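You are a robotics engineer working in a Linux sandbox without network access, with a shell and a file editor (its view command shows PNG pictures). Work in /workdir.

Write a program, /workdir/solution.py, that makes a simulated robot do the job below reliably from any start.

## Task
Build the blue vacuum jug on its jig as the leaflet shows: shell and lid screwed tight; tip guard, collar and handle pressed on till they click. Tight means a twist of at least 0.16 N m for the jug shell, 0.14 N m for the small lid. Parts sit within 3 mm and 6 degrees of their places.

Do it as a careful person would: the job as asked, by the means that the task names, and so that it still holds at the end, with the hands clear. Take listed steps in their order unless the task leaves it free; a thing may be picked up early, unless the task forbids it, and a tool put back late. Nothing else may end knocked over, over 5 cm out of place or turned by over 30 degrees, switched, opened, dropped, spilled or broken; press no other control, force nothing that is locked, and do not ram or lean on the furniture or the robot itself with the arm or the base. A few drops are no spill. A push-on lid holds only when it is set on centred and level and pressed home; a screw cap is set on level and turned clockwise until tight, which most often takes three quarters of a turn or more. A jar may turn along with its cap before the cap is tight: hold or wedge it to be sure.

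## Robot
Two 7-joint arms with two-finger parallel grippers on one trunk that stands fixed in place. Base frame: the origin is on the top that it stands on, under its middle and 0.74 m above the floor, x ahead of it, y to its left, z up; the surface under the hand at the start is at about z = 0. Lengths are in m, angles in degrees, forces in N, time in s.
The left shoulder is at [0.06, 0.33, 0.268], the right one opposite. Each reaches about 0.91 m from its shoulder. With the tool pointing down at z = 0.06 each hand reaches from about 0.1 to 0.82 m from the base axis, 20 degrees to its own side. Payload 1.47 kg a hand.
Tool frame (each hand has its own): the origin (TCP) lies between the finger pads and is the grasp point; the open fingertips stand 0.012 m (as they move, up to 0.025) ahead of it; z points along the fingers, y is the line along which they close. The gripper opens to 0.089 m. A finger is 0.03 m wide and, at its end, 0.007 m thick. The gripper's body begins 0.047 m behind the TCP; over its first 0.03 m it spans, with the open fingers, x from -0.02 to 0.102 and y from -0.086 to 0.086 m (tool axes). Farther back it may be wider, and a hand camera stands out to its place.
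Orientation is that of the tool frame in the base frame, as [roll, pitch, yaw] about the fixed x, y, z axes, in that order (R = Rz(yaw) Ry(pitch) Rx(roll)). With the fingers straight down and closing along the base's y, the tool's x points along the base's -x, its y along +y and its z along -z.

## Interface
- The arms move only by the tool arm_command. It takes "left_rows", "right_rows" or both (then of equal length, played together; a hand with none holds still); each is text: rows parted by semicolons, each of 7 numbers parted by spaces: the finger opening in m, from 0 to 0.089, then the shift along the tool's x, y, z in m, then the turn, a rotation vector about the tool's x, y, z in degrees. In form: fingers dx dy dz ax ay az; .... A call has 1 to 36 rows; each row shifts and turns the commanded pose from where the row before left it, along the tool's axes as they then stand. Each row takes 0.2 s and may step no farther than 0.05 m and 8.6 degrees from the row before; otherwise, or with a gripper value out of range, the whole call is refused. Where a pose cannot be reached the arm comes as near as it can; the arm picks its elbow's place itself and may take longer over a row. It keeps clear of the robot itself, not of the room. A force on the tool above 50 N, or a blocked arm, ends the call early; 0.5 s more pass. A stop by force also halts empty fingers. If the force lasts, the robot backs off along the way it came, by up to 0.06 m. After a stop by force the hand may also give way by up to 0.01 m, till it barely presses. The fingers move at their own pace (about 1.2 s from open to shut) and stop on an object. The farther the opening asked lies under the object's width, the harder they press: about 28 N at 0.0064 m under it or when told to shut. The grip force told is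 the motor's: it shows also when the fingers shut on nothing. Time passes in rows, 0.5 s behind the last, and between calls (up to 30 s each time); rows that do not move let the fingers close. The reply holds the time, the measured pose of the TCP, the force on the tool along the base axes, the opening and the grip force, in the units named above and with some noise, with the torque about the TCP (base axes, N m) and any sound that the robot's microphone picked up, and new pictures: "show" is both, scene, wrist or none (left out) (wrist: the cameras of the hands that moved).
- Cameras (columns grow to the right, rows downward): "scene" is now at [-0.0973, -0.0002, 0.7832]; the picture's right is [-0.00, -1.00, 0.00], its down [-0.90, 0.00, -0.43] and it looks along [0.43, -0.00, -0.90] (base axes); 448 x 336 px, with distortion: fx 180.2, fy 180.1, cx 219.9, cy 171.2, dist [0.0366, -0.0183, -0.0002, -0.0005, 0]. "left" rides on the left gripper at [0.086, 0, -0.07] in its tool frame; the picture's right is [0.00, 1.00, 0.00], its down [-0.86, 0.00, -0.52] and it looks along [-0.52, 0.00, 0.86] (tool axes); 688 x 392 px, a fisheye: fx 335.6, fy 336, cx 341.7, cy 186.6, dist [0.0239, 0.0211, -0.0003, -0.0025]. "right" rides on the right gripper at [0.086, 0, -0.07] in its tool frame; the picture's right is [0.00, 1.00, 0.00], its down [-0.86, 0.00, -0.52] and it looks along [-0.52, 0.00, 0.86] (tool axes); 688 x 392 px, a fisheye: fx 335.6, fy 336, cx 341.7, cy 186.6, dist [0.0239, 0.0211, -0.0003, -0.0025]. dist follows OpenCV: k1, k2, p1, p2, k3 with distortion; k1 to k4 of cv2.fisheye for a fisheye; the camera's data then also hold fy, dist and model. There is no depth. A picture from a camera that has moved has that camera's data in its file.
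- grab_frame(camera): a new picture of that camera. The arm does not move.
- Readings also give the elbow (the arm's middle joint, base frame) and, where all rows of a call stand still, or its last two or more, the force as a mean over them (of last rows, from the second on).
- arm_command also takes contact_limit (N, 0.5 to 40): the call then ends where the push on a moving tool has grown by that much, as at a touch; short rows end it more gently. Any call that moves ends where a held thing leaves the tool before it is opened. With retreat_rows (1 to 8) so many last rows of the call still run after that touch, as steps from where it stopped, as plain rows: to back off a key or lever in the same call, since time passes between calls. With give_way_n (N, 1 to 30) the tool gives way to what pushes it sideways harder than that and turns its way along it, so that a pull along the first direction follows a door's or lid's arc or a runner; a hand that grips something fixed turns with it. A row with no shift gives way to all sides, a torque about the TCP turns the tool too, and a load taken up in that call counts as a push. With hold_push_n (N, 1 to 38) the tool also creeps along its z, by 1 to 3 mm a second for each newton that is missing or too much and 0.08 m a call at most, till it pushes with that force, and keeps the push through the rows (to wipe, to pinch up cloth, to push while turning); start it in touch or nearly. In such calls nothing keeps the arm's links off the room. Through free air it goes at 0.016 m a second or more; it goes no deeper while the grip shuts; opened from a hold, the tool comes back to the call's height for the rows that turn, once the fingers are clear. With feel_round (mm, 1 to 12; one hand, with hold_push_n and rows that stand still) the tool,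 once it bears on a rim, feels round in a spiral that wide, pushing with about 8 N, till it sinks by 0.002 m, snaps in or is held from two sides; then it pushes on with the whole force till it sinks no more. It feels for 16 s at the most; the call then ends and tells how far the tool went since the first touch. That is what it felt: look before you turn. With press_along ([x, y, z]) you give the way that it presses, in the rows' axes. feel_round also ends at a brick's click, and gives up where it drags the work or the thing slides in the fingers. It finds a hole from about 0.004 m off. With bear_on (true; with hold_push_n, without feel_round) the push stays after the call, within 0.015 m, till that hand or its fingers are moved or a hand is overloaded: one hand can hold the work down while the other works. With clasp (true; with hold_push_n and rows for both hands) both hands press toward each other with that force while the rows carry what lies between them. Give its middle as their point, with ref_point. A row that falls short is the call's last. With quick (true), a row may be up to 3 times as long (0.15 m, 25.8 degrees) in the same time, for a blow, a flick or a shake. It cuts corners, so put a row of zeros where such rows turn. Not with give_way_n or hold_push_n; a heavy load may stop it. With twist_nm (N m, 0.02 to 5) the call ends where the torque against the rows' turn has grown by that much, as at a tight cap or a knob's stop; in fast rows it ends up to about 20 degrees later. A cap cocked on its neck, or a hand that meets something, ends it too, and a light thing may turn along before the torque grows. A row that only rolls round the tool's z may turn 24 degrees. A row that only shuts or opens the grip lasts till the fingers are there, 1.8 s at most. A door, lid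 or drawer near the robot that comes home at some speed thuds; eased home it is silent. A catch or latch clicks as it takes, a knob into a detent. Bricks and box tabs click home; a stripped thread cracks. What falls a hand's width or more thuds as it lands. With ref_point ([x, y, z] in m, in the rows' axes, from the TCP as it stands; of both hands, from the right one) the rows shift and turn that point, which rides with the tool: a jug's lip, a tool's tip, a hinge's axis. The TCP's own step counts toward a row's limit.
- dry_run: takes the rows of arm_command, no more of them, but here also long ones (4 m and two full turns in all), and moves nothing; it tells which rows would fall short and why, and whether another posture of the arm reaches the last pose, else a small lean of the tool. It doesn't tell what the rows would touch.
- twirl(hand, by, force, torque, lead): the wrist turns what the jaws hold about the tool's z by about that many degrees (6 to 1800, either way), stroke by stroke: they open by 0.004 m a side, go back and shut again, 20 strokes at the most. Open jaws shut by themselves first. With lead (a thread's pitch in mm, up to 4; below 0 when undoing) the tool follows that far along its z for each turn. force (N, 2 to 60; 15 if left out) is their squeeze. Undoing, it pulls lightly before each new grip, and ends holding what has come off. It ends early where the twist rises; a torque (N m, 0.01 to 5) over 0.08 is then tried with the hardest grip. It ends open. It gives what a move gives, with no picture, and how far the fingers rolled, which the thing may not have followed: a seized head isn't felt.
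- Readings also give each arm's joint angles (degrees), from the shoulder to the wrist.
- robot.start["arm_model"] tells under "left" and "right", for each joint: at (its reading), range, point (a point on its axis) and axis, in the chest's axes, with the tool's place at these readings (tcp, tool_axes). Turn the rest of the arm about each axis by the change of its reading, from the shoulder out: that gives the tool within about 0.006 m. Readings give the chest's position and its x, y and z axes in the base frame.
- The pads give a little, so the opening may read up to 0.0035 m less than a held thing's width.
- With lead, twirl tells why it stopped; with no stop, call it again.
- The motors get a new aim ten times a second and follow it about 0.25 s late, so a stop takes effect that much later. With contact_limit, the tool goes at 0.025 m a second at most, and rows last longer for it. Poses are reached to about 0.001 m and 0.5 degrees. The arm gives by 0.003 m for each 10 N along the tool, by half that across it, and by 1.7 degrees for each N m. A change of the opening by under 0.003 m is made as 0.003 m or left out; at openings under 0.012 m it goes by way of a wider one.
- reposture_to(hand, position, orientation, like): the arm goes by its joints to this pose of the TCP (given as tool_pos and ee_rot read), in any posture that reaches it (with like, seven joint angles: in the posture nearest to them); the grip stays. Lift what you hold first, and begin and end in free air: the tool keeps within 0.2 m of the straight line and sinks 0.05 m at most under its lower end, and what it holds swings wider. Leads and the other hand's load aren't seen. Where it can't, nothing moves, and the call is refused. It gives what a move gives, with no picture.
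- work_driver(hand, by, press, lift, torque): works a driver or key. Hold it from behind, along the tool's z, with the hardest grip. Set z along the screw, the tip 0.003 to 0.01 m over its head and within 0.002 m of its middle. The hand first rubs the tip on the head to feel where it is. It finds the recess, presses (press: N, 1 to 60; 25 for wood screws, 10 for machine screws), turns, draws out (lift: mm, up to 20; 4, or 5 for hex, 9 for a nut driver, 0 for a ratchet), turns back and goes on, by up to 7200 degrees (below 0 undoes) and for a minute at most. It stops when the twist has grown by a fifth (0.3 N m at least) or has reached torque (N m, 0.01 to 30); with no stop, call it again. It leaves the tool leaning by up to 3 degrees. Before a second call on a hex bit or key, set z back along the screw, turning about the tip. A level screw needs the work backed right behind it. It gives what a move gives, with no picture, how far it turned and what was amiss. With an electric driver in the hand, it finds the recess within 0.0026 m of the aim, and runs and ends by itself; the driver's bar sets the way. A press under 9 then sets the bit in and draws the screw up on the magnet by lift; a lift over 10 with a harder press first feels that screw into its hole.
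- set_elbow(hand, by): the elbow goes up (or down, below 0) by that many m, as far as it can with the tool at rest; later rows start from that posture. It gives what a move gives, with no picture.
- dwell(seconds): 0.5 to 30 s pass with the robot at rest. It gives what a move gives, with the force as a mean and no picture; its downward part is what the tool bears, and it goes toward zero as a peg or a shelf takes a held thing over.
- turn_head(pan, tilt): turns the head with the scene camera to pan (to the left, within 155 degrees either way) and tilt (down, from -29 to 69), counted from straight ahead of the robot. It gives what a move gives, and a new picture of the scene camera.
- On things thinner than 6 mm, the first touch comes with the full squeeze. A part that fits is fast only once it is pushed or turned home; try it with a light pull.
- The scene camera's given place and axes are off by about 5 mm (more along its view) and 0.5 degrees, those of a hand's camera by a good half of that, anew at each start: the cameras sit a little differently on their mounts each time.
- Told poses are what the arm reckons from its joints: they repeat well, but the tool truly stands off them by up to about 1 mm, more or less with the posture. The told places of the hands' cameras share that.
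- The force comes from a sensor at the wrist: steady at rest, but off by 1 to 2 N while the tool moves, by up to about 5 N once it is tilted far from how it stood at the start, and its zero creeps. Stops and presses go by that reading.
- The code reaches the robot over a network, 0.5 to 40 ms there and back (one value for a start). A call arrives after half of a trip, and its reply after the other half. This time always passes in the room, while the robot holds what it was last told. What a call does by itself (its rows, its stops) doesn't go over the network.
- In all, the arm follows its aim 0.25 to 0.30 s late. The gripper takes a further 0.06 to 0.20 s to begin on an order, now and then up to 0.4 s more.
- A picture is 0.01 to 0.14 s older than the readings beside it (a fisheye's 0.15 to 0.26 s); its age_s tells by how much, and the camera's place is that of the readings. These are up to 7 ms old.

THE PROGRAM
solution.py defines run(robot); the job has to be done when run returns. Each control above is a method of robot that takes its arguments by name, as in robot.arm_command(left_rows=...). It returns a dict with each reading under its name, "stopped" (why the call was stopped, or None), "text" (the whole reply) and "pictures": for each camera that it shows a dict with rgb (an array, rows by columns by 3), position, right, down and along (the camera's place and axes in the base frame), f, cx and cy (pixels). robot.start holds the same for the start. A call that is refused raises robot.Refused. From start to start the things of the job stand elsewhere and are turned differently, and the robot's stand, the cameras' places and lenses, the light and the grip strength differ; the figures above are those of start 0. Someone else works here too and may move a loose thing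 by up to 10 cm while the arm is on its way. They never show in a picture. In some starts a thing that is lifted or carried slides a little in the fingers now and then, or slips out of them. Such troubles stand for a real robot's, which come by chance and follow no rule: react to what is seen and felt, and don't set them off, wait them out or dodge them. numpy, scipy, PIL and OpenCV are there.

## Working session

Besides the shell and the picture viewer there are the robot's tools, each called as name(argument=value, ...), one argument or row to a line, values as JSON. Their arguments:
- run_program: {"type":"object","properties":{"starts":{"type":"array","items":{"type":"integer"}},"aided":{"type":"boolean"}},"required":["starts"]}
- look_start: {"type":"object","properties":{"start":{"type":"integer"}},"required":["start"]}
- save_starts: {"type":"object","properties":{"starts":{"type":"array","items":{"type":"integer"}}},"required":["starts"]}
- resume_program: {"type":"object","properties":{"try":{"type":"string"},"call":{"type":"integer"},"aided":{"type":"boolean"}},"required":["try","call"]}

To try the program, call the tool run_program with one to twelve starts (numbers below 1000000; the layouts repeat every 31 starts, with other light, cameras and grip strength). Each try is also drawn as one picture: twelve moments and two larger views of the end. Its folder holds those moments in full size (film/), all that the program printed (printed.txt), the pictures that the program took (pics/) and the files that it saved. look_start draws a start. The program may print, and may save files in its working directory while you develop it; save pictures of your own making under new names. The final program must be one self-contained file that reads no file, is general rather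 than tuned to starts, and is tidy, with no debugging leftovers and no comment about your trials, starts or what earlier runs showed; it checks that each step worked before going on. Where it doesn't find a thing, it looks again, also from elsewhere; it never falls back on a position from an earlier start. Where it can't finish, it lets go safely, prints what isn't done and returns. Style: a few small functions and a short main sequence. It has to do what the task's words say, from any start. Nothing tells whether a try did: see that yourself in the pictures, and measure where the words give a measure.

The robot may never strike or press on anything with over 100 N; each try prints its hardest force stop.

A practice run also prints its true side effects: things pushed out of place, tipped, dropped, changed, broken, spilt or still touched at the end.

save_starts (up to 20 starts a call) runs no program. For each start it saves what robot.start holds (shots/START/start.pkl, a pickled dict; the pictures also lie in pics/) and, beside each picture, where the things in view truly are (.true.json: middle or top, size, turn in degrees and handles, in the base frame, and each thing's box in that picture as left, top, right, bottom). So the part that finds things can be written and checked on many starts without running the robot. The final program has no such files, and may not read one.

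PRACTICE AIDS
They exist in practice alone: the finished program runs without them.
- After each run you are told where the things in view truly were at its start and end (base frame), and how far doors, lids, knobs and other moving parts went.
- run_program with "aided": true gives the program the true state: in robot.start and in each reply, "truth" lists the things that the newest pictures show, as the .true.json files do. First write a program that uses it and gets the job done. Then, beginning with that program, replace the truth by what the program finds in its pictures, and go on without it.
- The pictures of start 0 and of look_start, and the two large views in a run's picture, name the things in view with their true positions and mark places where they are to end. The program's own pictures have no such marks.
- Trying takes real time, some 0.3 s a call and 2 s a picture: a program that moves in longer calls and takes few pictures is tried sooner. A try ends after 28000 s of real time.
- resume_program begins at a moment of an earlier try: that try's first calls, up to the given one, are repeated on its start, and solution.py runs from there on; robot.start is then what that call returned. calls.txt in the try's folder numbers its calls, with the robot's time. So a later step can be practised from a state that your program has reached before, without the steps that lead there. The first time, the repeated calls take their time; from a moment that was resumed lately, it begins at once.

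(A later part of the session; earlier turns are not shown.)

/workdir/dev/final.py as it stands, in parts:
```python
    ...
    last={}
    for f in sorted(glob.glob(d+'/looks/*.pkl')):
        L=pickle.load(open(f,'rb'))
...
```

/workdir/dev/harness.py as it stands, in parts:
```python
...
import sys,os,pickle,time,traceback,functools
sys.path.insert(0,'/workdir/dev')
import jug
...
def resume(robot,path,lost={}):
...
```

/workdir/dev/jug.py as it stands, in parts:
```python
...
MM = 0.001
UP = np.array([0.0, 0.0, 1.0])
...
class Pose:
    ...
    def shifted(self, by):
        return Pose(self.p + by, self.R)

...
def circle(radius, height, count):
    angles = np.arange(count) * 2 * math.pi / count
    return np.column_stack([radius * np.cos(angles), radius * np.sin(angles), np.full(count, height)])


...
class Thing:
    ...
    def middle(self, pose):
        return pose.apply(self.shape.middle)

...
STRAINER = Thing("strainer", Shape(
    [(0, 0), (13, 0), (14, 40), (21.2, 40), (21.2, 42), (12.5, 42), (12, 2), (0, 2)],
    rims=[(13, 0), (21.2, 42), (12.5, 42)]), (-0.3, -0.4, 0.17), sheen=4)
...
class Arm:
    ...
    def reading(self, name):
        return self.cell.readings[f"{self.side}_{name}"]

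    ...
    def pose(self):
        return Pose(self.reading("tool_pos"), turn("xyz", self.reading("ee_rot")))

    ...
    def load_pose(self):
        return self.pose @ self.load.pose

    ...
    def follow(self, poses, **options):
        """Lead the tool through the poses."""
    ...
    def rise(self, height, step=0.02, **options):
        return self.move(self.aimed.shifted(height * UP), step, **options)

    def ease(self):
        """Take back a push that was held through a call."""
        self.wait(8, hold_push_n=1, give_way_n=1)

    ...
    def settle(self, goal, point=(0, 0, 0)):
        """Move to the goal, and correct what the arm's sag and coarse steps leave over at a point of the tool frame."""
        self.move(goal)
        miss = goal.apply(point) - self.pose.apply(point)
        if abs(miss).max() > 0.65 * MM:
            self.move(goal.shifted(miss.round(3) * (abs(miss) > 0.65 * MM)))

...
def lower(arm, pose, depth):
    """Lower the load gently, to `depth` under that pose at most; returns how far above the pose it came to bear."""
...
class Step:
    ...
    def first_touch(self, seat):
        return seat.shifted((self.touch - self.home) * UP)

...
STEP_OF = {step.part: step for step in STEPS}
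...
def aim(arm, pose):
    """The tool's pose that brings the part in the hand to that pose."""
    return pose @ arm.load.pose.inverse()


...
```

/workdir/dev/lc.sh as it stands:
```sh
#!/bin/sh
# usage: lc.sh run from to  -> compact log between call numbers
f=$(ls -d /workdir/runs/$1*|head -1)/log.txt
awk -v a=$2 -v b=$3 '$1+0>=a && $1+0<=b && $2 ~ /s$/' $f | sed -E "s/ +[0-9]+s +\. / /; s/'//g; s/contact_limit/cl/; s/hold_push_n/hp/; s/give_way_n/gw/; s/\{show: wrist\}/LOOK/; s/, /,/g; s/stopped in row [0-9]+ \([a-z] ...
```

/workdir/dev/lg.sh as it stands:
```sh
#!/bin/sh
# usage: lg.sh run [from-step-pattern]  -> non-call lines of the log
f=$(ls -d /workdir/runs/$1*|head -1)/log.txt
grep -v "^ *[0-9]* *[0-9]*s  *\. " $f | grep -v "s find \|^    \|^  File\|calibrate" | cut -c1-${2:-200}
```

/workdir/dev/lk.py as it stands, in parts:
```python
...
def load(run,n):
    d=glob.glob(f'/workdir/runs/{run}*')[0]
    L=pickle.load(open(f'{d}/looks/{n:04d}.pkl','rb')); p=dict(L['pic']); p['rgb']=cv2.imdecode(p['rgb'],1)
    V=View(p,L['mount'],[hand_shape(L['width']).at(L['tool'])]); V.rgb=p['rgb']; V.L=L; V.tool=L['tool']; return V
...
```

resume_program(
  try="073_start300",
  call=493,
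  aided=true,
)

```text
start 300: the program ran to its end; ended at 860 s after 91 calls; force stops 0; side effects: asm strainer is still touched; picture: runs/074_start300/film.png
truly, at the start (base frame, m): small base cap middle [0.252, 0.292, 0.01], turned 51.0 degrees; rubber cushion middle [0.431, 0.109, 0.006], turned -125.0 degrees; glass liner middle [0.405, 0.38, 0.072], turned -90.0 degrees; neck gasket middle [0.239, 0.398, 0.006], turned 20.0 degrees; trim ring middle [0.091, -0.187, 0.002], turned -130.0 degrees; short strainer middle [0.255, -0.007, 0.021], turned -92.0 degrees; tip guard middle [0.35, 0.249, 0.006], turned -159.0 degrees; jug shell middle [0.439, 0.576, 0.043], turned 76.0 degrees; spout collar middle [0.372, -0.27, 0.018], turned -164.0 degrees; jug handle middle [0.415, -0.151, 0.064], turned 90.0 degrees; small lid middle [0.14, 0.106, 0.016], turned -95.0 degrees; leaflet middle [0.584, 0.11, 0.133], turned -90.0 degrees
truly, at the end (base frame, m): small base cap middle [0.28, 0.11, 0.022], turned -154.0 degrees; glass liner middle [0.279, 0.11, 0.094], turned -154.0 degrees; neck gasket middle [0.279, 0.11, 0.16], turned 15.0 degrees; trim ring middle [0.28, 0.11, 0.146], turned -130.0 degrees; short strainer middle [0.281, 0.111, 0.18], turned -62.0 degrees; jug shell middle [0.28, 0.11, 0.092], turned 151.0 degrees; spout collar middle [0.28, 0.111, 0.167], turned -89.0 degrees; jug handle middle [0.279, 0.168, 0.132], turned -89.0 degrees; small lid middle [0.14, 0.106, 0.016], turned -95.0 degrees; leaflet middle [0.584, 0.11, 0.133], turned -90.0 degrees
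  0.    0.01] 0.042
dn [ -0.4   1.1 161.4] [-0.1  0.2 -0.1] [-0.04 -0.01  0.01] 0.042
dn [ -0.3   1.1 160.3] [ 0.2  0.1 -0.1] [0.   0.03 0.01] 0.042
dn [ -0.3   1.  159. ] [-0.1  0.2 -0.1] [-0.03 -0.01  0.01] 0.042
dn [ -0.4   1.1 158. ] [-0.3  0.1  0.1] [-0.02 -0.05  0.01] 0.042
dn [ -0.5   1.2 156.9] [-0.1  0.2  0. ] [-0.04 -0.02  0.  ] 0.042
dn [ -0.5   1.2 156.9] [-0.1  0.2  0. ] [-0.03 -0.01  0.  ] 0.042
dn [ -0.2   1.4 155.9] [-0.1  0.2  0. ] [-0.03 -0.01  0.01] 0.042
dn [ -0.3   1.3 154.6] [ 0.   0.2 -0.1] [-0.03  0.    0.  ] 0.042
dn [ -0.6   1.1 153.5] [ 0.   0.2 -0.1] [-0.03  0.    0.  ] 0.042
dn [ -0.4   1.2 152.5] [-0.2  0.2  0.1] [-0.03 -0.02  0.  ] 0.042
  up [ -0.6   1.5 154.4] [-0.1  0.2  0. ] [-0.02  0.    0.  ] 0.042
  up [ -0.6   1.5 156.4] [-0.2  0.3 -0.2] [-0.05 -0.03  0.  ] 0.042
  up [ -0.5   1.1 158.5] [-0.1  0.2 -0.1] [-0.04  0.    0.  ] 0.042
  up [ -0.3   1.3 160.3] [ 0.   0.3 -0.2] [-0.05  0.   -0.01] 0.042
  up [ -0.3   1.3 162.3] [-0.2  0.4 -0.2] [-0.07 -0.02  0.  ] 0.042
  up [ -0.3   1.3 164.5] [-0.3  0.1 -0.1] [-0.01 -0.03  0.  ] 0.042
  up [ -0.5   1.1 166.7] [-0.1  0.3 -0.1] [-0.05 -0.01  0.  ] 0.042
  up [ -0.3   1.1 168.4] [-0.1  0.4 -0.2] [-0.05 -0.01 -0.01] 0.042
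--- 2.2 0
dn [  2.    0.6 167.3] [0. 0. 0.] [0. 0. 0.] 0.042
dn [  2.2   0.7 166.2] [0.1 0.  0.3] [0.01 0.01 0.  ] 0.042
dn [  2.3   0.5 164.9] [0.1 0.  0.3] [0.01 0.02 0.  ] 0.042
dn [  2.3   0.6 163.9] [-0.2 -0.2  1.4] [0.02 0.02 0.  ] 0.042
dn [  2.1   0.7 163.6] [ 0.  -0.2  0.2] [0.01 0.02 0.  ] 0.042
dn [  1.8   0.6 162.7] [0.  0.1 0.5] [-0.01  0.03  0.  ] 0.042
dn [  1.9   0.7 161.7] [ 0.  -0.1  0.3] [0.01 0.03 0.  ] 0.042
dn [  1.9   0.7 160.5] [0.1 0.  0.3] [0.   0.03 0.  ] 0.042
dn [  1.8   0.8 159.3] [ 0.3 -0.1  0.2] [0.   0.06 0.01] 0.042
dn [  1.8   0.9 158.2] [ 0.4 -0.2  0.3] [0.02 0.09 0.01] 0.042
dn [  1.5   0.7 156.9] [0.3 0.1 0.1] [-0.01  0.05  0.  ] 0.042
dn [  1.6   0.9 156.2] [0.  0.2 0.3] [-0.03  0.01  0.  ] 0.042
dn [  1.5   1.  156.1] [0.  0.2 0.3] [-0.02  0.02  0.  ] 0.042
dn [  1.8   0.7 154.1] [0.4 0.2 0.1] [-0.03  0.07  0.  ] 0.042
dn [  1.7   0.8 154. ] [0.3 0.  0.3] [0.   0.06 0.  ] 0.042
dn [  1.7   0.7 152.2] [0.2 0.  0.3] [0.01 0.05 0.  ] 0.042
  up [  1.9   0.7 154. ] [0.2 0.1 0.1] [-0.02  0.05  0.  ] 0.042
  up [  1.6   0.8 156.1] [0.2 0.  0. ] [0.01 0.02 0.  ] 0.042
  up [  1.6   0.9 158. ] [ 0.3  0.  -0.2] [ 0.01  0.05 -0.01] 0.042
  up [  1.3   1.1 159. ] [ 0.3 -0.1 -2.5] [-0.01  0.1   0.  ] 0.042
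HOOKED
EXC SystemError()
```

```bash
cd /workdir && head -32 runs/074_start300/printed.txt; sh dev/lg.sh 074_start300 | tail; cat start0/pics/000_scene.json | head -30 >/dev/null; ls
```

```text
--- 1.5 0
dn [  0.9  -0.5 166.9] [-0.2  0.2  0. ] [-0.03 -0.02 -0.01] 0.042
dn [  0.9  -0.4 166.9] [-0.2  0.   0. ] [-0.01 -0.03  0.  ] 0.042
dn [  1.   -0.4 164.9] [-0.1  0.1  0. ] [-0.01  0.    0.  ] 0.042
dn [  1.1  -0.3 164.3] [ 0.3 -0.3  0.2] [ 0.06  0.04 -0.01] 0.042
dn [  0.9  -0.2 163.9] [ 0.   0.1 -0.1] [-0.01  0.01  0.  ] 0.042
dn [  0.7  -0.3 162.8] [0.1 0.2 0.1] [-0.03  0.02  0.  ] 0.042
dn [  0.7  -0.1 161.7] [-0.2 -0.1  0.2] [ 0.01 -0.03  0.  ] 0.042
dn [  0.9  -0.1 160.5] [-0.2  0.   0. ] [ 0.01 -0.03  0.  ] 0.042
dn [  0.8  -0.6 159.1] [0.  0.1 0. ] [ 0.   -0.01 -0.01] 0.042
dn [  0.7  -0.4 157.9] [0. 0. 0.] [ 0.   -0.01  0.  ] 0.042
dn [  0.9  -0.3 157.1] [-0.1  0.1 -0.1] [ 0.   -0.02 -0.01] 0.042
dn [  0.8  -0.4 156.2] [-0.1 -0.1 -0.1] [ 0.02 -0.01 -0.01] 0.042
dn [  0.7  -0.3 156.2] [0.1 0.  0. ] [ 0.01  0.02 -0.01] 0.042
dn [  0.9  -0.1 154. ] [-0.3 -0.1  0. ] [ 0.02 -0.05 -0.01] 0.042
dn [  0.8   0.  154. ] [-0.4  0.   0.1] [ 0.01 -0.06 -0.01] 0.042
dn [  0.8  -0.1 152.9] [-0.2 -0.1  0.1] [ 0.02 -0.03  0.  ] 0.042
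  up [  0.8  -0.4 154. ] [-0.2 -0.1  0.1] [ 0.01 -0.02 -0.01] 0.042
  up [  0.8  -0.3 156.2] [-0.2 -0.1 -0.2] [ 0.01 -0.04 -0.01] 0.042
  up [  0.7  -0.8 158.1] [-0.2 -0.3  0.1] [ 0.03 -0.02 -0.01] 0.042
  up [  1.8  -0.4 160.1] [-0.5  0.  -0.1] [ 0.01 -0.04  0.  ] 0.042
  up [  1.6  -0.3 162.3] [-0.3  0.2 -0.1] [-0.03 -0.04  0.  ] 0.042
  up [  1.9  -0.6 164.4] [-0.3  0.  -0.1] [ 0.   -0.05 -0.01] 0.042
  up [  1.6  -0.4 166.2] [-0.5 -0.1 -0.2] [ 0.02 -0.07 -0.01] 0.042
  up [  1.3  -0.5 168.5] [-0.2 -0.1 -0.3] [ 0.01 -0.03 -0.01] 0.042
--- 1.5 90
dn [ -0.3   1.2 167. ] [ 0.2 -0.1 -0.2] [0.01 0.03 0.  ] 0.042
dn [ -0.4   1.3 166. ] [ 0.2 -0.1 -0.1] [0.01 0.03 0.  ] 0.042
dn [ -0.3   1.4 165.1] [-0.2  0.1 -0.2] [-0.02 -0.03  0.  ] 0.042
dn [ -0.3   1.4 165. ] [-0.2 -0.1  0. ] [ 0.01 -0.02  0.01] 0.042
dn [ -0.3   1.6 163.8] [-0.3  0.5 -0.1] [-0.07 -0.04  0.01] 0.042
dn [ -0.5   1.2 162.6] [0.  0.1 0. ] [-0.03  0.    0.01] 0.042
482  895s === STEP strainer
482  896s take strainer left lean 0 rest 0 0 cost 0.0 [ 60.  -6.   0. 143.  -0.  43.   0.]
486  903s close_look strainer [0.34, 0.9] [254.7  -7.9   0. ] t0.0 y0.0 | err [-0.3 -0.9  0. ] truth t0 y-92.0
490  908s close_look strainer [0.46, 0.82] [254.3  -7.6   0. ] t0.0 y0.0 | err [-0.7 -0.6  0. ] truth t0 y-92.0
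499  924s refit strainer [0.81, 0.83, 0.82] moved [ 0. -0.  0.] [-0. -0. -0.] | err [-0.5 -0.5  0.3] truth t0 y-62.0
499  924s line_up [0.94] [279.7 109.5 129. ] t0.0 y29.8 shift [ 0.1 -1.3  0. ]
572 1023s Traceback (most recent call last):
SystemError

572 1023s END
build.sh
dev
e.sh
m1.png
m2.png
pics
runs
shots
solution.py
src
start0
tab.py
tab2.py
```

```bash
cd /workdir && cat > solution.py <<'E'
import sys; sys.path.insert(0,'/workdir/dev')
import harness, jug
from harness import *
def probe(arm,step,seat):
    t=np.array(TRUTH['short strainer']['centre']); L=pickle.load(open(sorted(__import__('glob').glob('looks/*.pkl'))[-1],'rb'))
    err=STRAINER.middle(L['tool']@arm.load.pose)-t
    true=(np.array([0.279,0.110,0])+err)*[1,1,0]; print('err',err)
    def rep(tag):
        print(tag,((arm.load_pose.p-true)*1000).round(1),(arm.force-z0).round(1),(np.array(arm.reading('moment'))-m0).round(2),arm.width)
    ft=step.first_touch(seat)
    for d,ang in [(2.5,a) for a in (0,90,180,270)]+[(3.3,a) for a in (45,135,225,315)]+[(4,a) for a in (0,90,180,270)]:
        off=d*MM*np.array([math.cos(math.radians(ang)),math.sin(math.radians(ang)),0])
        arm.settle(aim(arm,Pose(true+off+0.178*UP,seat.R)),arm.load.pose.p)
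        z0=arm.force; m0=np.array(arm.reading('moment')); rep(f'--- {d} {ang}'); start=arm.aimed
        h=lower(arm,ft,0.0185); rep('lower')
        if h>0.003:
            arm.follow([arm.aimed.shifted(aside) for aside in [*np.tile(circle(MM, 0, 6), (2, 1)), 0]], hold_push_n=2.5); rep('rubbed')
            arm.ease(); rep('eased')
            h=lower(arm,ft,0.0185); rep('lower')
        arm.settle(aim(arm,Pose(true+(arm.load_pose.p[2]+MM)*UP,seat.R)),arm.load.pose.p)
        while arm.load_pose.p[2]<0.166:
            arm.rise(1.5*MM if arm.load_pose.p[2]>0.154 else 0.004)
            if (arm.force-z0)[2]<-1.5: rep('HOOKED'); raise SystemError
    raise SystemError
STEP_OF[STRAINER].actions=(probe,)
def run(robot): harness.resume(robot,'/workdir/runs/073_start300/state_482.pkl')
E
```

```text
(no output)
```

resume_program(
  try="073_start300",
  call=493,
  aided=true,
)

```text
start 300: the program ran to its end; ended at 864 s after 75 calls; force stops 0; side effects: asm strainer is still touched; picture: runs/075_start300/film.png
truly, at the start (base frame, m): small base cap middle [0.252, 0.292, 0.01], turned 51.0 degrees; rubber cushion middle [0.431, 0.109, 0.006], turned -125.0 degrees; glass liner middle [0.405, 0.38, 0.072], turned -90.0 degrees; neck gasket middle [0.239, 0.398, 0.006], turned 20.0 degrees; trim ring middle [0.091, -0.187, 0.002], turned -130.0 degrees; short strainer middle [0.255, -0.007, 0.021], turned -92.0 degrees; tip guard middle [0.35, 0.249, 0.006], turned -159.0 degrees; jug shell middle [0.439, 0.576, 0.043], turned 76.0 degrees; spout collar middle [0.372, -0.27, 0.018], turned -164.0 degrees; jug handle middle [0.415, -0.151, 0.064], turned 90.0 degrees; small lid middle [0.14, 0.106, 0.016], turned -95.0 degrees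; leaflet middle [0.584, 0.11, 0.133], turned -90.0 degrees
truly, at the end (base frame, m): small base cap middle [0.28, 0.11, 0.022], turned -153.0 degrees; glass liner middle [0.279, 0.11, 0.094], turned -153.0 degrees; neck gasket middle [0.279, 0.11, 0.159], turned 16.0 degrees; trim ring middle [0.279, 0.11, 0.147], turned -129.0 degrees; short strainer middle [0.278, 0.11, 0.183], turned -63.0 degrees; jug shell middle [0.28, 0.11, 0.092], turned 152.0 degrees; spout collar middle [0.28, 0.111, 0.167], turned -88.0 degrees; jug handle middle [0.278, 0.168, 0.132], turned -88.0 degrees; small lid middle [0.14, 0.106, 0.016], turned -95.0 degrees; leaflet middle [0.584, 0.11, 0.133], turned -90.0 degrees
err [-0.0001 -0.0004  0.0002]
--- 2.5 0 [  2.5   0.2 178.5] [0. 0. 0.] [0. 0. 0.] 0.042
lower [  2.9  -0.2 146.9] [-0.3  0.2  0.7] [-0.01  0.    0.  ] 0.042
--- 2.5 90 [  0.1   2.9 178.6] [0. 0. 0.] [0. 0. 0.] 0.042
lower [  0.4   2.1 146.8] [-0.2 -0.4  0.6] [-0.01 -0.05  0.02] 0.042
--- 2.5 180 [ -2.5  -0.6 178. ] [0. 0. 0.] [0. 0. 0.] 0.042
lower [ -1.9  -0.4 163.6] [0.4 0.1 0.3] [-0.04 -0.07 -0.01] 0.042
rubbed [ -2.8  -0.2 158.1] [0.6 0.2 0.8] [-0.03 -0.06 -0.01] 0.042
eased [ -2.5  -0.  154.9] [0.5 0.1 0.7] [-0.02 -0.06  0.  ] 0.042
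lower [ -1.8  -0.5 147. ] [0.7 0.7 1.4] [ 0.01 -0.12 -0.02] 0.042
--- 2.5 270 [ -0.4  -2.5 178.5] [0. 0. 0.] [0. 0. 0.] 0.042
lower [ -0.1  -2.7 163. ] [0.6 0.2 0.5] [ 0.   -0.06  0.  ] 0.042
rubbed [  0.2  -2.4 154.6] [0.7 0.2 0.6] [-0.01 -0.05  0.  ] 0.042
eased [  0.3  -2.3 152.5] [0.9 0.2 0.4] [-0.01 -0.04  0.  ] 0.042
lower [  0.7  -2.1 147.3] [1.1 0.3 1. ] [ 0.02 -0.03 -0.01] 0.042
HOOKED [ -1.1  -0.1 160.9] [ 0.4  0.1 -2.3] [-0.01 -0.05  0.  ] 0.042
EXC SystemError()
```

```bash
cd /workdir && cat runs/075_start300/printed.txt
```

```text
err [-0.0001 -0.0004  0.0002]
--- 2.5 0 [  2.5   0.2 178.5] [0. 0. 0.] [0. 0. 0.] 0.042
lower [  2.9  -0.2 146.9] [-0.3  0.2  0.7] [-0.01  0.    0.  ] 0.042
--- 2.5 90 [  0.1   2.9 178.6] [0. 0. 0.] [0. 0. 0.] 0.042
lower [  0.4   2.1 146.8] [-0.2 -0.4  0.6] [-0.01 -0.05  0.02] 0.042
--- 2.5 180 [ -2.5  -0.6 178. ] [0. 0. 0.] [0. 0. 0.] 0.042
lower [ -1.9  -0.4 163.6] [0.4 0.1 0.3] [-0.04 -0.07 -0.01] 0.042
rubbed [ -2.8  -0.2 158.1] [0.6 0.2 0.8] [-0.03 -0.06 -0.01] 0.042
eased [ -2.5  -0.  154.9] [0.5 0.1 0.7] [-0.02 -0.06  0.  ] 0.042
lower [ -1.8  -0.5 147. ] [0.7 0.7 1.4] [ 0.01 -0.12 -0.02] 0.042
--- 2.5 270 [ -0.4  -2.5 178.5] [0. 0. 0.] [0. 0. 0.] 0.042
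lower [ -0.1  -2.7 163. ] [0.6 0.2 0.5] [ 0.   -0.06  0.  ] 0.042
rubbed [  0.2  -2.4 154.6] [0.7 0.2 0.6] [-0.01 -0.05  0.  ] 0.042
eased [  0.3  -2.3 152.5] [0.9 0.2 0.4] [-0.01 -0.04  0.  ] 0.042
lower [  0.7  -2.1 147.3] [1.1 0.3 1. ] [ 0.02 -0.03 -0.01] 0.042
HOOKED [ -1.1  -0.1 160.9] [ 0.4  0.1 -2.3] [-0.01 -0.05  0.  ] 0.042
EXC SystemError()
```

```bash
cd /workdir && for r in 073_start300 073_start314; do sh dev/lc.sh $r 255 345 130 | grep -E "STEP|take|arm . 4 |LOOK" | head -32; done
```

```text
255 751s === STEP liner
255 753s take liner left lean 0 rest 0 0 cost 0.0 [ -8. -22. 0. 142. -0. 60. 12.]
259 arm l 1 LOOK 449.5 [0.4081,0.378,0.2063] [179.9,0.0,20.0] q11.6 F [0.2,-0.3,-0.2] M [0.04,0.03,0.01] w 0.0508 0.0 
264 arm l 1 LOOK 455.4 [0.4049,0.3791,0.1506] [179.9,0.0,20.0] q11.4 F [0.2,-0.3,-0.2] M [0.04,0.02,0.01] w 0.0508 0.1 
268 arm l 1 LOOK 460.2 [0.4059,0.3795,0.1517] [179.9,0.0,20.0] q11.4 F [0.1,0.0,0.0] M [0.01,0.02,0.0] w 0.038 16.5 
270 arm l 4 463.2 [0.4055,0.3792,0.2124] [179.9,0.0,20.0] q11.5 F [0.3,0.0,-1.7] M [0.01,0.06,0.01] w 0.038 16.6 
274 arm l 1 LOOK 468.1 [0.2796,0.1104,0.1955] [180.0,-0.1,-40.0] q4.4 F [0.4,-0.3,-1.2] M [0.04,0.06,0.01] w 0.038 16.7 
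280 arm l 1 LOOK 475.7 [0.2797,0.1095,0.2285] [180.0,-0.1,-40.0] q4.3 F [0.4,-0.3,-0.6] M [0.06,0.06,0.0] w 0.0476 0.1 
281 790s === STEP gasket
281 793s take gasket right lean 20 rest 0 0 cost 0.7 [ 54. 51. 30. 78. -37. 40. 26.]
286 arm r 1 LOOK 488.1 [0.2487,0.3704,0.0907] [-180.0,-20.1,69.8] q25.8 F [-0.3,-0.1,-0.1] M [0.01,-0.1,-0.04] w 0.0215 0.1 
290 arm r 1 LOOK 493.2 [0.2542,0.3927,0.0336] [-180.0,-20.1,69.8] q25.2 F [-0.5,-0.1,0.1] M [-0.01,-0.12,-0.05] w 0.0215 0.0 
293 arm r 1 LOOK 496.7 [0.2543,0.3929,0.0346] [-180.0,-20.2,69.8] q25.2 F [0.0,-0.7,2.5] M [0.02,-0.11,-0.04] w 0.0093 19.6 
294 arm r 4 498.3 [0.254,0.3929,0.0497] [-179.9,-20.2,69.8] q24.8 F [-0.3,0.0,-0.2] M [-0.01,-0.09,-0.04] w 0.0093 19.4 
295 arm r 4 500.5 [0.2538,0.3936,0.0937] [-180.0,-20.2,69.8] q23.3 F [-0.2,-0.2,-0.4] M [0.03,-0.09,-0.03] w 0.0087 19.9 
299 arm r 1 LOOK 505.7 [0.2963,0.1046,0.2116] [179.9,-19.8,69.9] q-14.1 F [-0.3,-0.2,-0.2] M [0.03,-0.1,-0.04] w 0.0087 19.5 
305 arm r 1 LOOK 513.1 [0.2895,0.0863,0.2406] [179.9,-19.8,69.9] q-13.7 F [-0.4,-0.3,-0.2] M [0.05,-0.12,-0.04] w 0.0168 0.1 
307 837s === STEP shell
307 838s take shell left lean 0 rest 0 0 cost 0.0 [-59. -50. 0. 160. -0. 70. 11.]
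311 arm l 1 LOOK 522.6 [0.1798,0.5309,0.2066] [179.9,0.0,70.0] q11.6 F [0.3,-0.3,-0.2] M [0.04,0.04,0.01] w 0.0635 0.3 
315 arm l 1 LOOK 527.8 [0.1791,0.5291,0.1464] [179.9,0.0,70.0] q11.8 F [0.3,-0.4,0.0] M [0.06,0.04,0.01] w 0.0635 0.2 
318 arm l 1 LOOK 530.8 [0.1791,0.5291,0.1465] [179.9,0.0,70.0] q11.8 F [0.3,-0.4,0.5] M [0.07,0.02,0.01] w 0.0508 18.1 
320 arm l 4 533.8 [0.1789,0.5288,0.2061] [179.9,0.0,70.0] q12.0 F [0.2,-0.3,-1.0] M [0.04,0.03,0.0] w 0.0508 18.4 
325 arm l 1 LOOK 540.7 [0.2794,0.1106,0.3265] [-180.0,0.1,-20.3] q23.7 F [0.4,-0.3,-0.6] M [0.06,0.05,0.01] w 0.0508 18.0 
328 arm l 1 LOOK 548.7 [0.2788,0.1102,0.1873] [-180.0,0.1,-20.3] q23.3 F [0.2,-0.3,-0.7] M [0.04,0.03,0.01] w 0.0508 18.4 
331 arm l 4 {cl: 4} 552.3 [0.2799,0.1096,0.1756] [179.9,0.1,-20.3] q23.2 F [0.2,0.0,0.1] M [0.03,-0.01,0.01] w 0.0508 19.0 ["TOUCH
255 arm l 1 LOOK 409.9 [0.2796,0.2982,0.1479] [-179.9,19.4,0.2] q5.2 F [-0.3,0.4,-0.5] M [-0.05,-0.02,0.03] w 0.0512 0.0 
258 arm l 1 LOOK 413.6 [0.2805,0.298,0.1491] [-179.9,19.9,0.2] q5.2 F [-0.4,0.1,-0.2] M [-0.01,-0.04,0.01] w 0.0381 19.6 
259 arm l 4 415.1 [0.2804,0.298,0.1652] [-179.9,20.0,0.2] q5.3 F [-0.7,0.3,-1.7] M [-0.03,-0.05,0.02] w 0.0381 19.2 
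260 arm l 4 416.4 [0.2802,0.2981,0.2097] [-179.9,19.9,0.2] q5.6 F [-0.3,0.3,-1.6] M [-0.04,-0.01,0.02] w 0.0381 19.2 
266 arm l 1 LOOK 423.7 [0.2798,0.0096,0.199] [-179.8,19.9,-59.6] q-2.5 F [-0.3,0.1,-1.7] M [0.01,-0.03,0.0] w 0.0381 19.4 
273 arm l 1 LOOK 432.1 [0.2904,-0.0074,0.2281] [-179.8,20.0,-60.1] q-2.4 F [-0.6,0.3,-0.6] M [-0.01,-0.07,-0.02] w 0.0471 0.1 
275 706s === STEP gasket
275 708s take gasket left lean 20 rest 0 0 cost 0.7 [-14. -4. 0. 144. -2. 59. -3.]
279 arm l 1 LOOK 441.2 [0.3481,0.406,0.0898] [179.8,20.0,9.8] q-2.9 F [-0.5,0.3,-0.5] M [-0.04,-0.03,0.02] w 0.0211 0.1 
283 arm l 1 LOOK 446.3 [0.3281,0.4019,0.0334] [179.8,20.0,9.8] q-3.1 F [-0.4,0.4,-0.3] M [-0.05,-0.02,0.03] w 0.0211 0.1 
286 arm l 1 LOOK 449.9 [0.3272,0.4019,0.0336] [179.8,20.1,9.8] q-3.1 F [-0.2,0.6,-0.3] M [-0.08,0.01,0.03] w 0.0087 20.1 
287 arm l 4 451.3 [0.3268,0.402,0.0496] [179.8,20.0,9.8] q-3.0 F [-0.5,0.4,-0.6] M [-0.05,-0.04,0.02] w 0.0087 19.7 
288 arm l 4 452.7 [0.3268,0.4019,0.0935] [179.8,20.0,9.8] q-2.8 F [-0.3,0.2,-0.7] M [-0.03,0.0,0.01] w 0.0087 20.5 
293 arm l 1 LOOK 461.5 [0.294,0.0204,0.2108] [-179.9,20.0,-49.9] q2.5 F [-0.2,0.4,-0.5] M [-0.03,-0.01,0.01] w 0.0087 20.4 
299 arm l 1 LOOK 468.8 [0.3067,0.0058,0.2397] [-179.9,20.0,-49.9] q2.6 F [-0.7,0.4,-0.7] M [-0.03,-0.07,-0.02] w 0.0167 0.1 
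301 754s === STEP shell
301 755s take shell right lean 0 rest 0 0 cost 0.0 [58. 20. 0. 94. 0. 66. -2.]
305 arm r 1 LOOK 480.5 [0.3643,0.153,0.2065] [-180.0,0.1,59.8] q-1.7 F [0.0,-0.3,-0.6] M [0.03,-0.01,0.0] w 0.0639 0.1 
309 arm r 1 LOOK 485.6 [0.3623,0.1531,0.1462] [-180.0,0.1,59.8] q-1.3 F [-0.1,0.0,-0.5] M [-0.01,-0.02,0.0] w 0.0639 0.0 
312 arm r 1 LOOK 488.8 [0.3627,0.1531,0.1463] [-180.0,0.1,59.8] q-1.3 F [-0.1,-0.8,-0.3] M [0.08,0.03,0.0] w 0.0508 18.8 
314 arm r 4 491.8 [0.3631,0.1525,0.2063] [-180.0,0.1,59.8] q-1.4 F [0.3,-0.1,-1.0] M [0.01,0.04,0.0] w 0.0508 19.3 
318 arm r 1 LOOK 498.7 [0.2802,0.0102,0.3262] [-179.8,-0.2,90.0] q-33.5 F [0.3,-0.6,-1.1] M [0.08,0.04,0.01] w 0.0508 19.2 
321 arm r 1 LOOK 506.6 [0.2801,0.0101,0.1864] [-179.8,-0.2,90.0] q-33.7 F [0.0,-0.5,-0.7] M [0.06,-0.01,0.0] w 0.0508 18.9 
323 arm r 4 {cl: 4} 509.2 [0.28,0.0104,0.1757] [-179.9,-0.3,90.0] q-33.6 F [0.1,0.8,-0.3] M [0.07,-0.03,0.02] w 0.0508 18.9 ["TOUC
```

```bash
cd /workdir && sh dev/lc.sh 073_start311 484 503 200; sh dev/lg.sh 073_start310 160 | sed -n '/=== STEP trim/,/=== STEP handle/p'; sh dev/lg.sh 073_start312 160 | grep -B8 -A12 "lid: the fing"
```

```text
484 rep r 1 768.1 [0.3296,-0.3598,0.3596] [-179.8,-0.2,-0.2] q-6.1 F [-0.1,-0.6,0.2] M [0.1,-0.02,0.01] w 0.0596 0.0 
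484 1185s === STEP trim ring
484 1186s take trim ring left lean 0 rest 0 0 cost 0.0 [-28. 13. 0. 127. -0. 40. -8.]
485 arm l 2 771.0 [0.3301,0.3596,0.3593] [-180.0,0.0,0.1] q-6.1 F [0.3,0.4,0.0] M [-0.07,0.01,0.0] w 0.0739 0.1 
486 rep l 1 772.3 [0.4467,0.4479,0.2439] [179.9,0.1,10.1] q-6.9 F [0.2,0.8,0.2] M [-0.09,0.01,0.0] w 0.0739 0.0 
487 rep l 1 773.6 [0.4798,0.55,0.0805] [-179.9,0.0,20.1] q-7.6 F [0.3,0.6,-0.2] M [-0.1,0.02,0.0] w 0.0739 0.2 
488 arm l 1 LOOK 774.3 [0.4798,0.5496,0.0804] [-179.9,-0.1,20.1] q-7.5 F [0.5,0.5,0.2] M [-0.07,0.05,-0.01] w 0.0739 0.0 
488 1191s close_look trim ring [0.76,0.93] [479.8 548.7 0. ] t0.0 y90.0 | err [-1.2 -2.3 0.2] truth t0 y14.0
489 arm l 1 775.2 [0.48,0.548,0.0751] [-179.9,-0.1,20.0] q-7.4 F [0.1,0.3,0.4] M [-0.06,0.0,0.0] w 0.0739 0.0 
490 arm l 6 {cl: 8} 777.8 [0.4801,0.5484,0.0227] [-179.9,-0.1,20.0] q-7.6 F [0.0,0.3,0.0] M [-0.06,-0.01,0.01] w 0.0739 0.0 
491 arm l 1 778.6 [0.4803,0.548,0.0214] [-179.8,-0.2,20.1] q-7.5 F [-0.2,0.2,2.5] M [-0.01,0.03,0.03] w 0.0743 0.1 
492 arm l 1 779.3 [0.4803,0.5496,0.0209] [-179.7,-0.2,20.1] q-7.4 F [-0.6,0.4,3.6] M [0.02,0.03,0.01] w 0.0743 0.9 
493 arm l 1 LOOK 780.1 [0.4803,0.5496,0.0208] [-179.7,-0.2,20.1] q-7.3 F [-0.5,0.4,3.6] M [0.03,0.03,0.02] w 0.0743 0.5 
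493 1195s close_look trim ring [0.09,0.11] [479.8 548.7 0. ] t0.0 y90.0 | err [-12.2 -66.3 0.2] truth t0 y14.0
494 arm l 1 780.9 [0.4805,0.5491,0.021] [-179.7,-0.2,20.1] q-7.2 F [-0.3,0.4,3.6] M [0.02,0.06,0.02] w 0.0743 1.3 
495 arm l 1 781.6 [0.48,0.549,0.0212] [-179.7,-0.2,20.0] q-7.5 F [0.8,0.2,2.8] M [0.03,0.01,-0.02] w 0.0743 0.4 
496 arm l 2 783.2 [0.4804,0.5522,0.0256] [-179.5,-0.7,20.2] q-7.4 F [-1.0,2.6,9.2] M [0.25,0.07,0.04] w 0.0544 3.0 
496 1198s PRINT trim ring: the fingers stand at 54.4 mm,not at 60.8
497 arm l 2 785.4 [0.4799,0.5518,0.0259] [-179.2,-0.7,20.3] q-6.9 F [0.2,0.3,0.2] M [-0.05,0.01,0.0] w 0.0693 0.1 
498 dwe l 1 {seconds: 0.5} 786.4 [0.4799,0.5518,0.0259] [-179.2,-0.7,20.3] q-6.9 F [0.2,0.6,0.3] M [-0.1,0.01,0.0] w 0.0693 0.0 
498 1200s PRINT trim ring: the left hand did not get there (it fell short)
499 arm l 3 787.5 [0.4788,0.5487,0.0317] [179.9,-0.2,19.8] q-8.2 F [0.3,0.6,0.1] M [-0.09,0.01,-0.01] w 0.0693 0.1 
500 dwe l 1 {seconds: 0.5} 788.5 [0.4786,0.5485,0.0313] [179.9,-0.1,19.8] q-8.2 F [0.2,0.4,0.1] M [-0.07,0.0,-0.01] w 0.0693 0.1 
500 1201s PRINT trim ring: the left hand did not get there (it fell short)
501 arm l 3 789.7 [0.4787,0.5484,0.0424] [179.9,-0.1,19.8] q-8.2 F [0.5,0.5,0.1] M [-0.1,0.05,-0.02] w 0.0693 0.0 
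502 arm l 3 790.8 [0.4793,0.5485,0.0885] [179.9,-0.2,19.8] q-8.0 F [0.4,0.5,-0.2] M [-0.08,0.04,-0.02] w 0.0693 0.0 
503 rep l 1 792.1 [0.4442,0.4456,0.2474] [179.7,-0.5,9.8] q-7.2 F [0.0,0.6,0.2] M [-0.11,0.0,0.0] w 0.0693 0.2 
342  980s === STEP trim ring
342  982s take trim ring left lean 0 rest 0 0 cost 0.0 [  29.   33.   60.  119.  -38.   50. -129.]
345  987s    REFUSED reposture_to [0.17416507084886243, -0.16798644579910443, 0.20066596490742086] [  22.   17.   60.  110.  -17.   62. -151.] it found no way t
351  996s    REFUSED reposture_to [0.10416507084886224, -0.16798644579910424, 0.08066596490742092] [ 29.  33.  60. 119. -38.  50. 141.] it found no way there; n
354 1001s PRINT trim ring: there is no way to it
354 1002s take trim ring left lean 0 rest 0 0 cost 0.0 [ 56.  20.  30. 120. -15.  43. 125.]
357 1007s    REFUSED reposture_to [0.10416507084886228, -0.16798644579910443, 0.08066596490742073] [ 56.  20.  30. 120. -15.  43. 125.] it found no way there; n
359 1011s PRINT trim ring: there is no way to it
359 1014s PRINT moving the trim ring to a free place
359 1014s take trim ring left lean 20 rest 0 0 cost 0.7 [ 47.  19.  30. 125.  17.  38. -98.]
361 1019s    REFUSED reposture_to [0.12247844350758327, -0.16132092326230524, 0.20093151412196333] [ 46.   6.  30. 118.  20.  57. -95.] it found no way there; n
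367 1027s close_look trim ring [0.79, 0.8] [ 104.  -167.9    0. ] t0.0 y0.0 | err [1.  0.1 0.1] truth t0 y-49.0
371 1032s close_look trim ring [0.62, 0.84] [ 104.  -168.4    0. ] t0.0 y0.0 | err [ 1.  -0.4  0.1] truth t0 y-49.0
381 1048s refit trim ring [0.52, 0.62, 0.64] moved [-0.3 -0.2 -0. ] [ 0.  0. -0.] | err [0.1 0.9 0.1] truth t0 y-138.0
384 1053s lower 0.0
387 1056s restage trim ring True [220. 140.   0.] t0.0 y-90.0
389 1059s take trim ring right lean 0 rest 0 0 cost 0.0 [ 71.  17.   0. 122.  -0.  41.   1.]
393 1064s close_look trim ring [0.58, 0.78] [220.7 139.6   0. ] t0.0 y-90.0 | err [-0.3  0.6  0.1] truth t0 y-138.0
397 1068s close_look trim ring [0.66, 0.8] [220.3 139.9   0. ] t0.0 y-90.0 | err [-0.7  0.9  0.1] truth t0 y-138.0
406 1081s refit trim ring [0.58, 0.61, 0.62] moved [ 0.  0. -0.] [0. 0. 0.] | err [ 0.3  0.2 -0.3] truth t0 y-168.0
406 1081s line_up [0.89] [280.  -89.8 144. ] t0.0 y-120.1 shift [-0.1 -0.1  0. ]
408 1084s lower -0.2
410 1103s lower 0.1
414 1108s inspect trim ring True [0.92] [ 2.7 -1.7 -2.7] t1.2 y-0.0 | err [-1.8 -1.3 -2.5] truth t0 y-168.0
416 1111s === STEP collar
416 1111s take collar right lean 0 rest 0 0 cost 0.0 [  8. -28.   0. 166.  -0.  41. -20.]
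420 1117s close_look collar [0.35, 0.67] [ 327.1 -293.4    0. ] t0.0 y27.5 | err [1.1 0.6 0. ] truth t0 y28.0
422 1121s PRINT collar: the fingers met something beside it
438 1146s scan collar at [ 0.33 -0.29  0.02] h0.16 [0.53, 0.37, 0.36, 0.0] [ 318.7 -242.6    0.4] t0.6 y26.6 | err [0.8 1.2 0.4] truth t0 y26.0
452 1172s scan collar at [ 0.32 -0.24  0.  ] h0.015 [0.55, 0.55, 0.55, 0.55] [ 318.5 -243.1   -0.5] t0.1 y25.9 | err [ 0.6  0.9 -0.5] truth t0 y26.0
454 1177s recover collar [ 318.6 -243.1    0. ] t0.0 y25.9
454 1177s take collar right lean 0 rest 0 0 cost 0.0 [ 19. -27.   0. 166.  -0.  41.  -7.]
458 1182s close_look collar [0.59, 0.65] [ 318.8 -243.1    0. ] t0.0 y25.9 | err [0.8 0.9 0. ] truth t0 y26.0
462 1185s close_look collar [0.47, 0.61] [ 318.2 -243.1    0. ] t0.0 y25.9 | err [0.2 0.9 0. ] truth t0 y26.0
473 1203s refit collar [0.68, 0.68, 0.67] moved [-0. -0.  0.] [0. 0. 0.] | err [-0.5 -0.4  1.1] truth t0 y-89.0
473 1203s line_up [0.98] [279.8 -89.4 149. ] t0.0 y-90.1 shift [-0.4  0.3  0. ]
475 1211s lower 0.5
488 1252s inspect collar True [0.65] [ 0.2  0.8 -0.5] t1.2 y0.9 | err [ 0.3 -0.3 -0.5] truth t0 y-89.0
491 1256s === STEP handle
138  486s refit shell [0.22, 0.68, 0.71] moved [-0.2 -0.1 -0.9] [-0. -0.  0.] | err [ 2.7  0.3 -0.6] truth t1 y-10.0
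142  493s lower -0.5
145  496s restage shell True [ 300.  -491.1    0. ] t0.0 y180.0
148  508s PRINT moving the lid to a free place
148  508s take lid right lean 35 rest 0 0 cost 1.2 [-18. -10.   0. 153.   5.  71.   6.]
151  515s close_look lid [0.53, 0.68] [ 215.8 -352.6    0. ] t0.0 y-65.2 | err [ 2.8 -6.6 -0.3] truth t0 y-66.0
155  521s close_look lid [0.09, 0.14] [ 215.8 -352.6    0. ] t0.0 y-65.2 | err [-75.2 -63.6  -0.3] truth t0 y-62.0
158  524s restage TROUBLE the fingers stand at 52.3 mm, not at 59.0 [0.09, 0.14]
158  524s PRINT lid: the fingers stand at 52.3 mm, not at 59.0
176  553s scan lid at [ 0.22 -0.35  0.02] h0.16 [0.48, 0.3, 0.07, 0.0] [ 293.8 -295.3    1.6] t0.6 y-61.4 | err [ 2.9 -6.4  1.3] truth t0 y-62.0
191  587s scan lid at [ 0.29 -0.3   0.  ] h0.015 [0.52, 0.52, 0.52, 0.52] [ 294.1 -295.6    0.1] t0.6 y-61.8 | err [ 3.1 -6.8 -0.2] truth t0 y-62.0
193  593s recover lid [ 294.1 -295.8    0. ] t0.0 y-61.8
193  601s PRINT moving the base cap to a free place
193  601s take base cap left lean 35 rest 0 0 cost 1.2 [ 50.  -9.   0. 154.   0.  70.   0.]
197  609s close_look base cap [0.48, 0.78] [155.2 212.6   0. ] t0.0 y0.0 | err [-0.8 -0.4  0.1] truth t0 y122.0
201  614s close_look base cap [0.66, 0.65] [155.2 212.5   0. ] t0.0 y0.0 | err [-0.8 -0.5  0.1] truth t0 y122.0
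209  627s refit base cap [0.66, 0.8, 0.8] moved [-0.3  0.1 -0. ] [-0.  0.  0.] | err [-0.6  0.4 -0. ] truth t0 y152.0
213  634s lower 0.2
216  637s restage base cap True [240.  208.9   0. ] t0.0 y30.0
217  642s take base cap right lean 0 rest 0 0 cost 0.0 [ 45.  32.  30. 103. -20.  51.  -6.]
221  648s close_look base cap [0.38, 0.95] [240.5 207.9   0. ] t0.0 y30.0 | err [-0.5 -1.1  0.1] truth t0 y151.0
```

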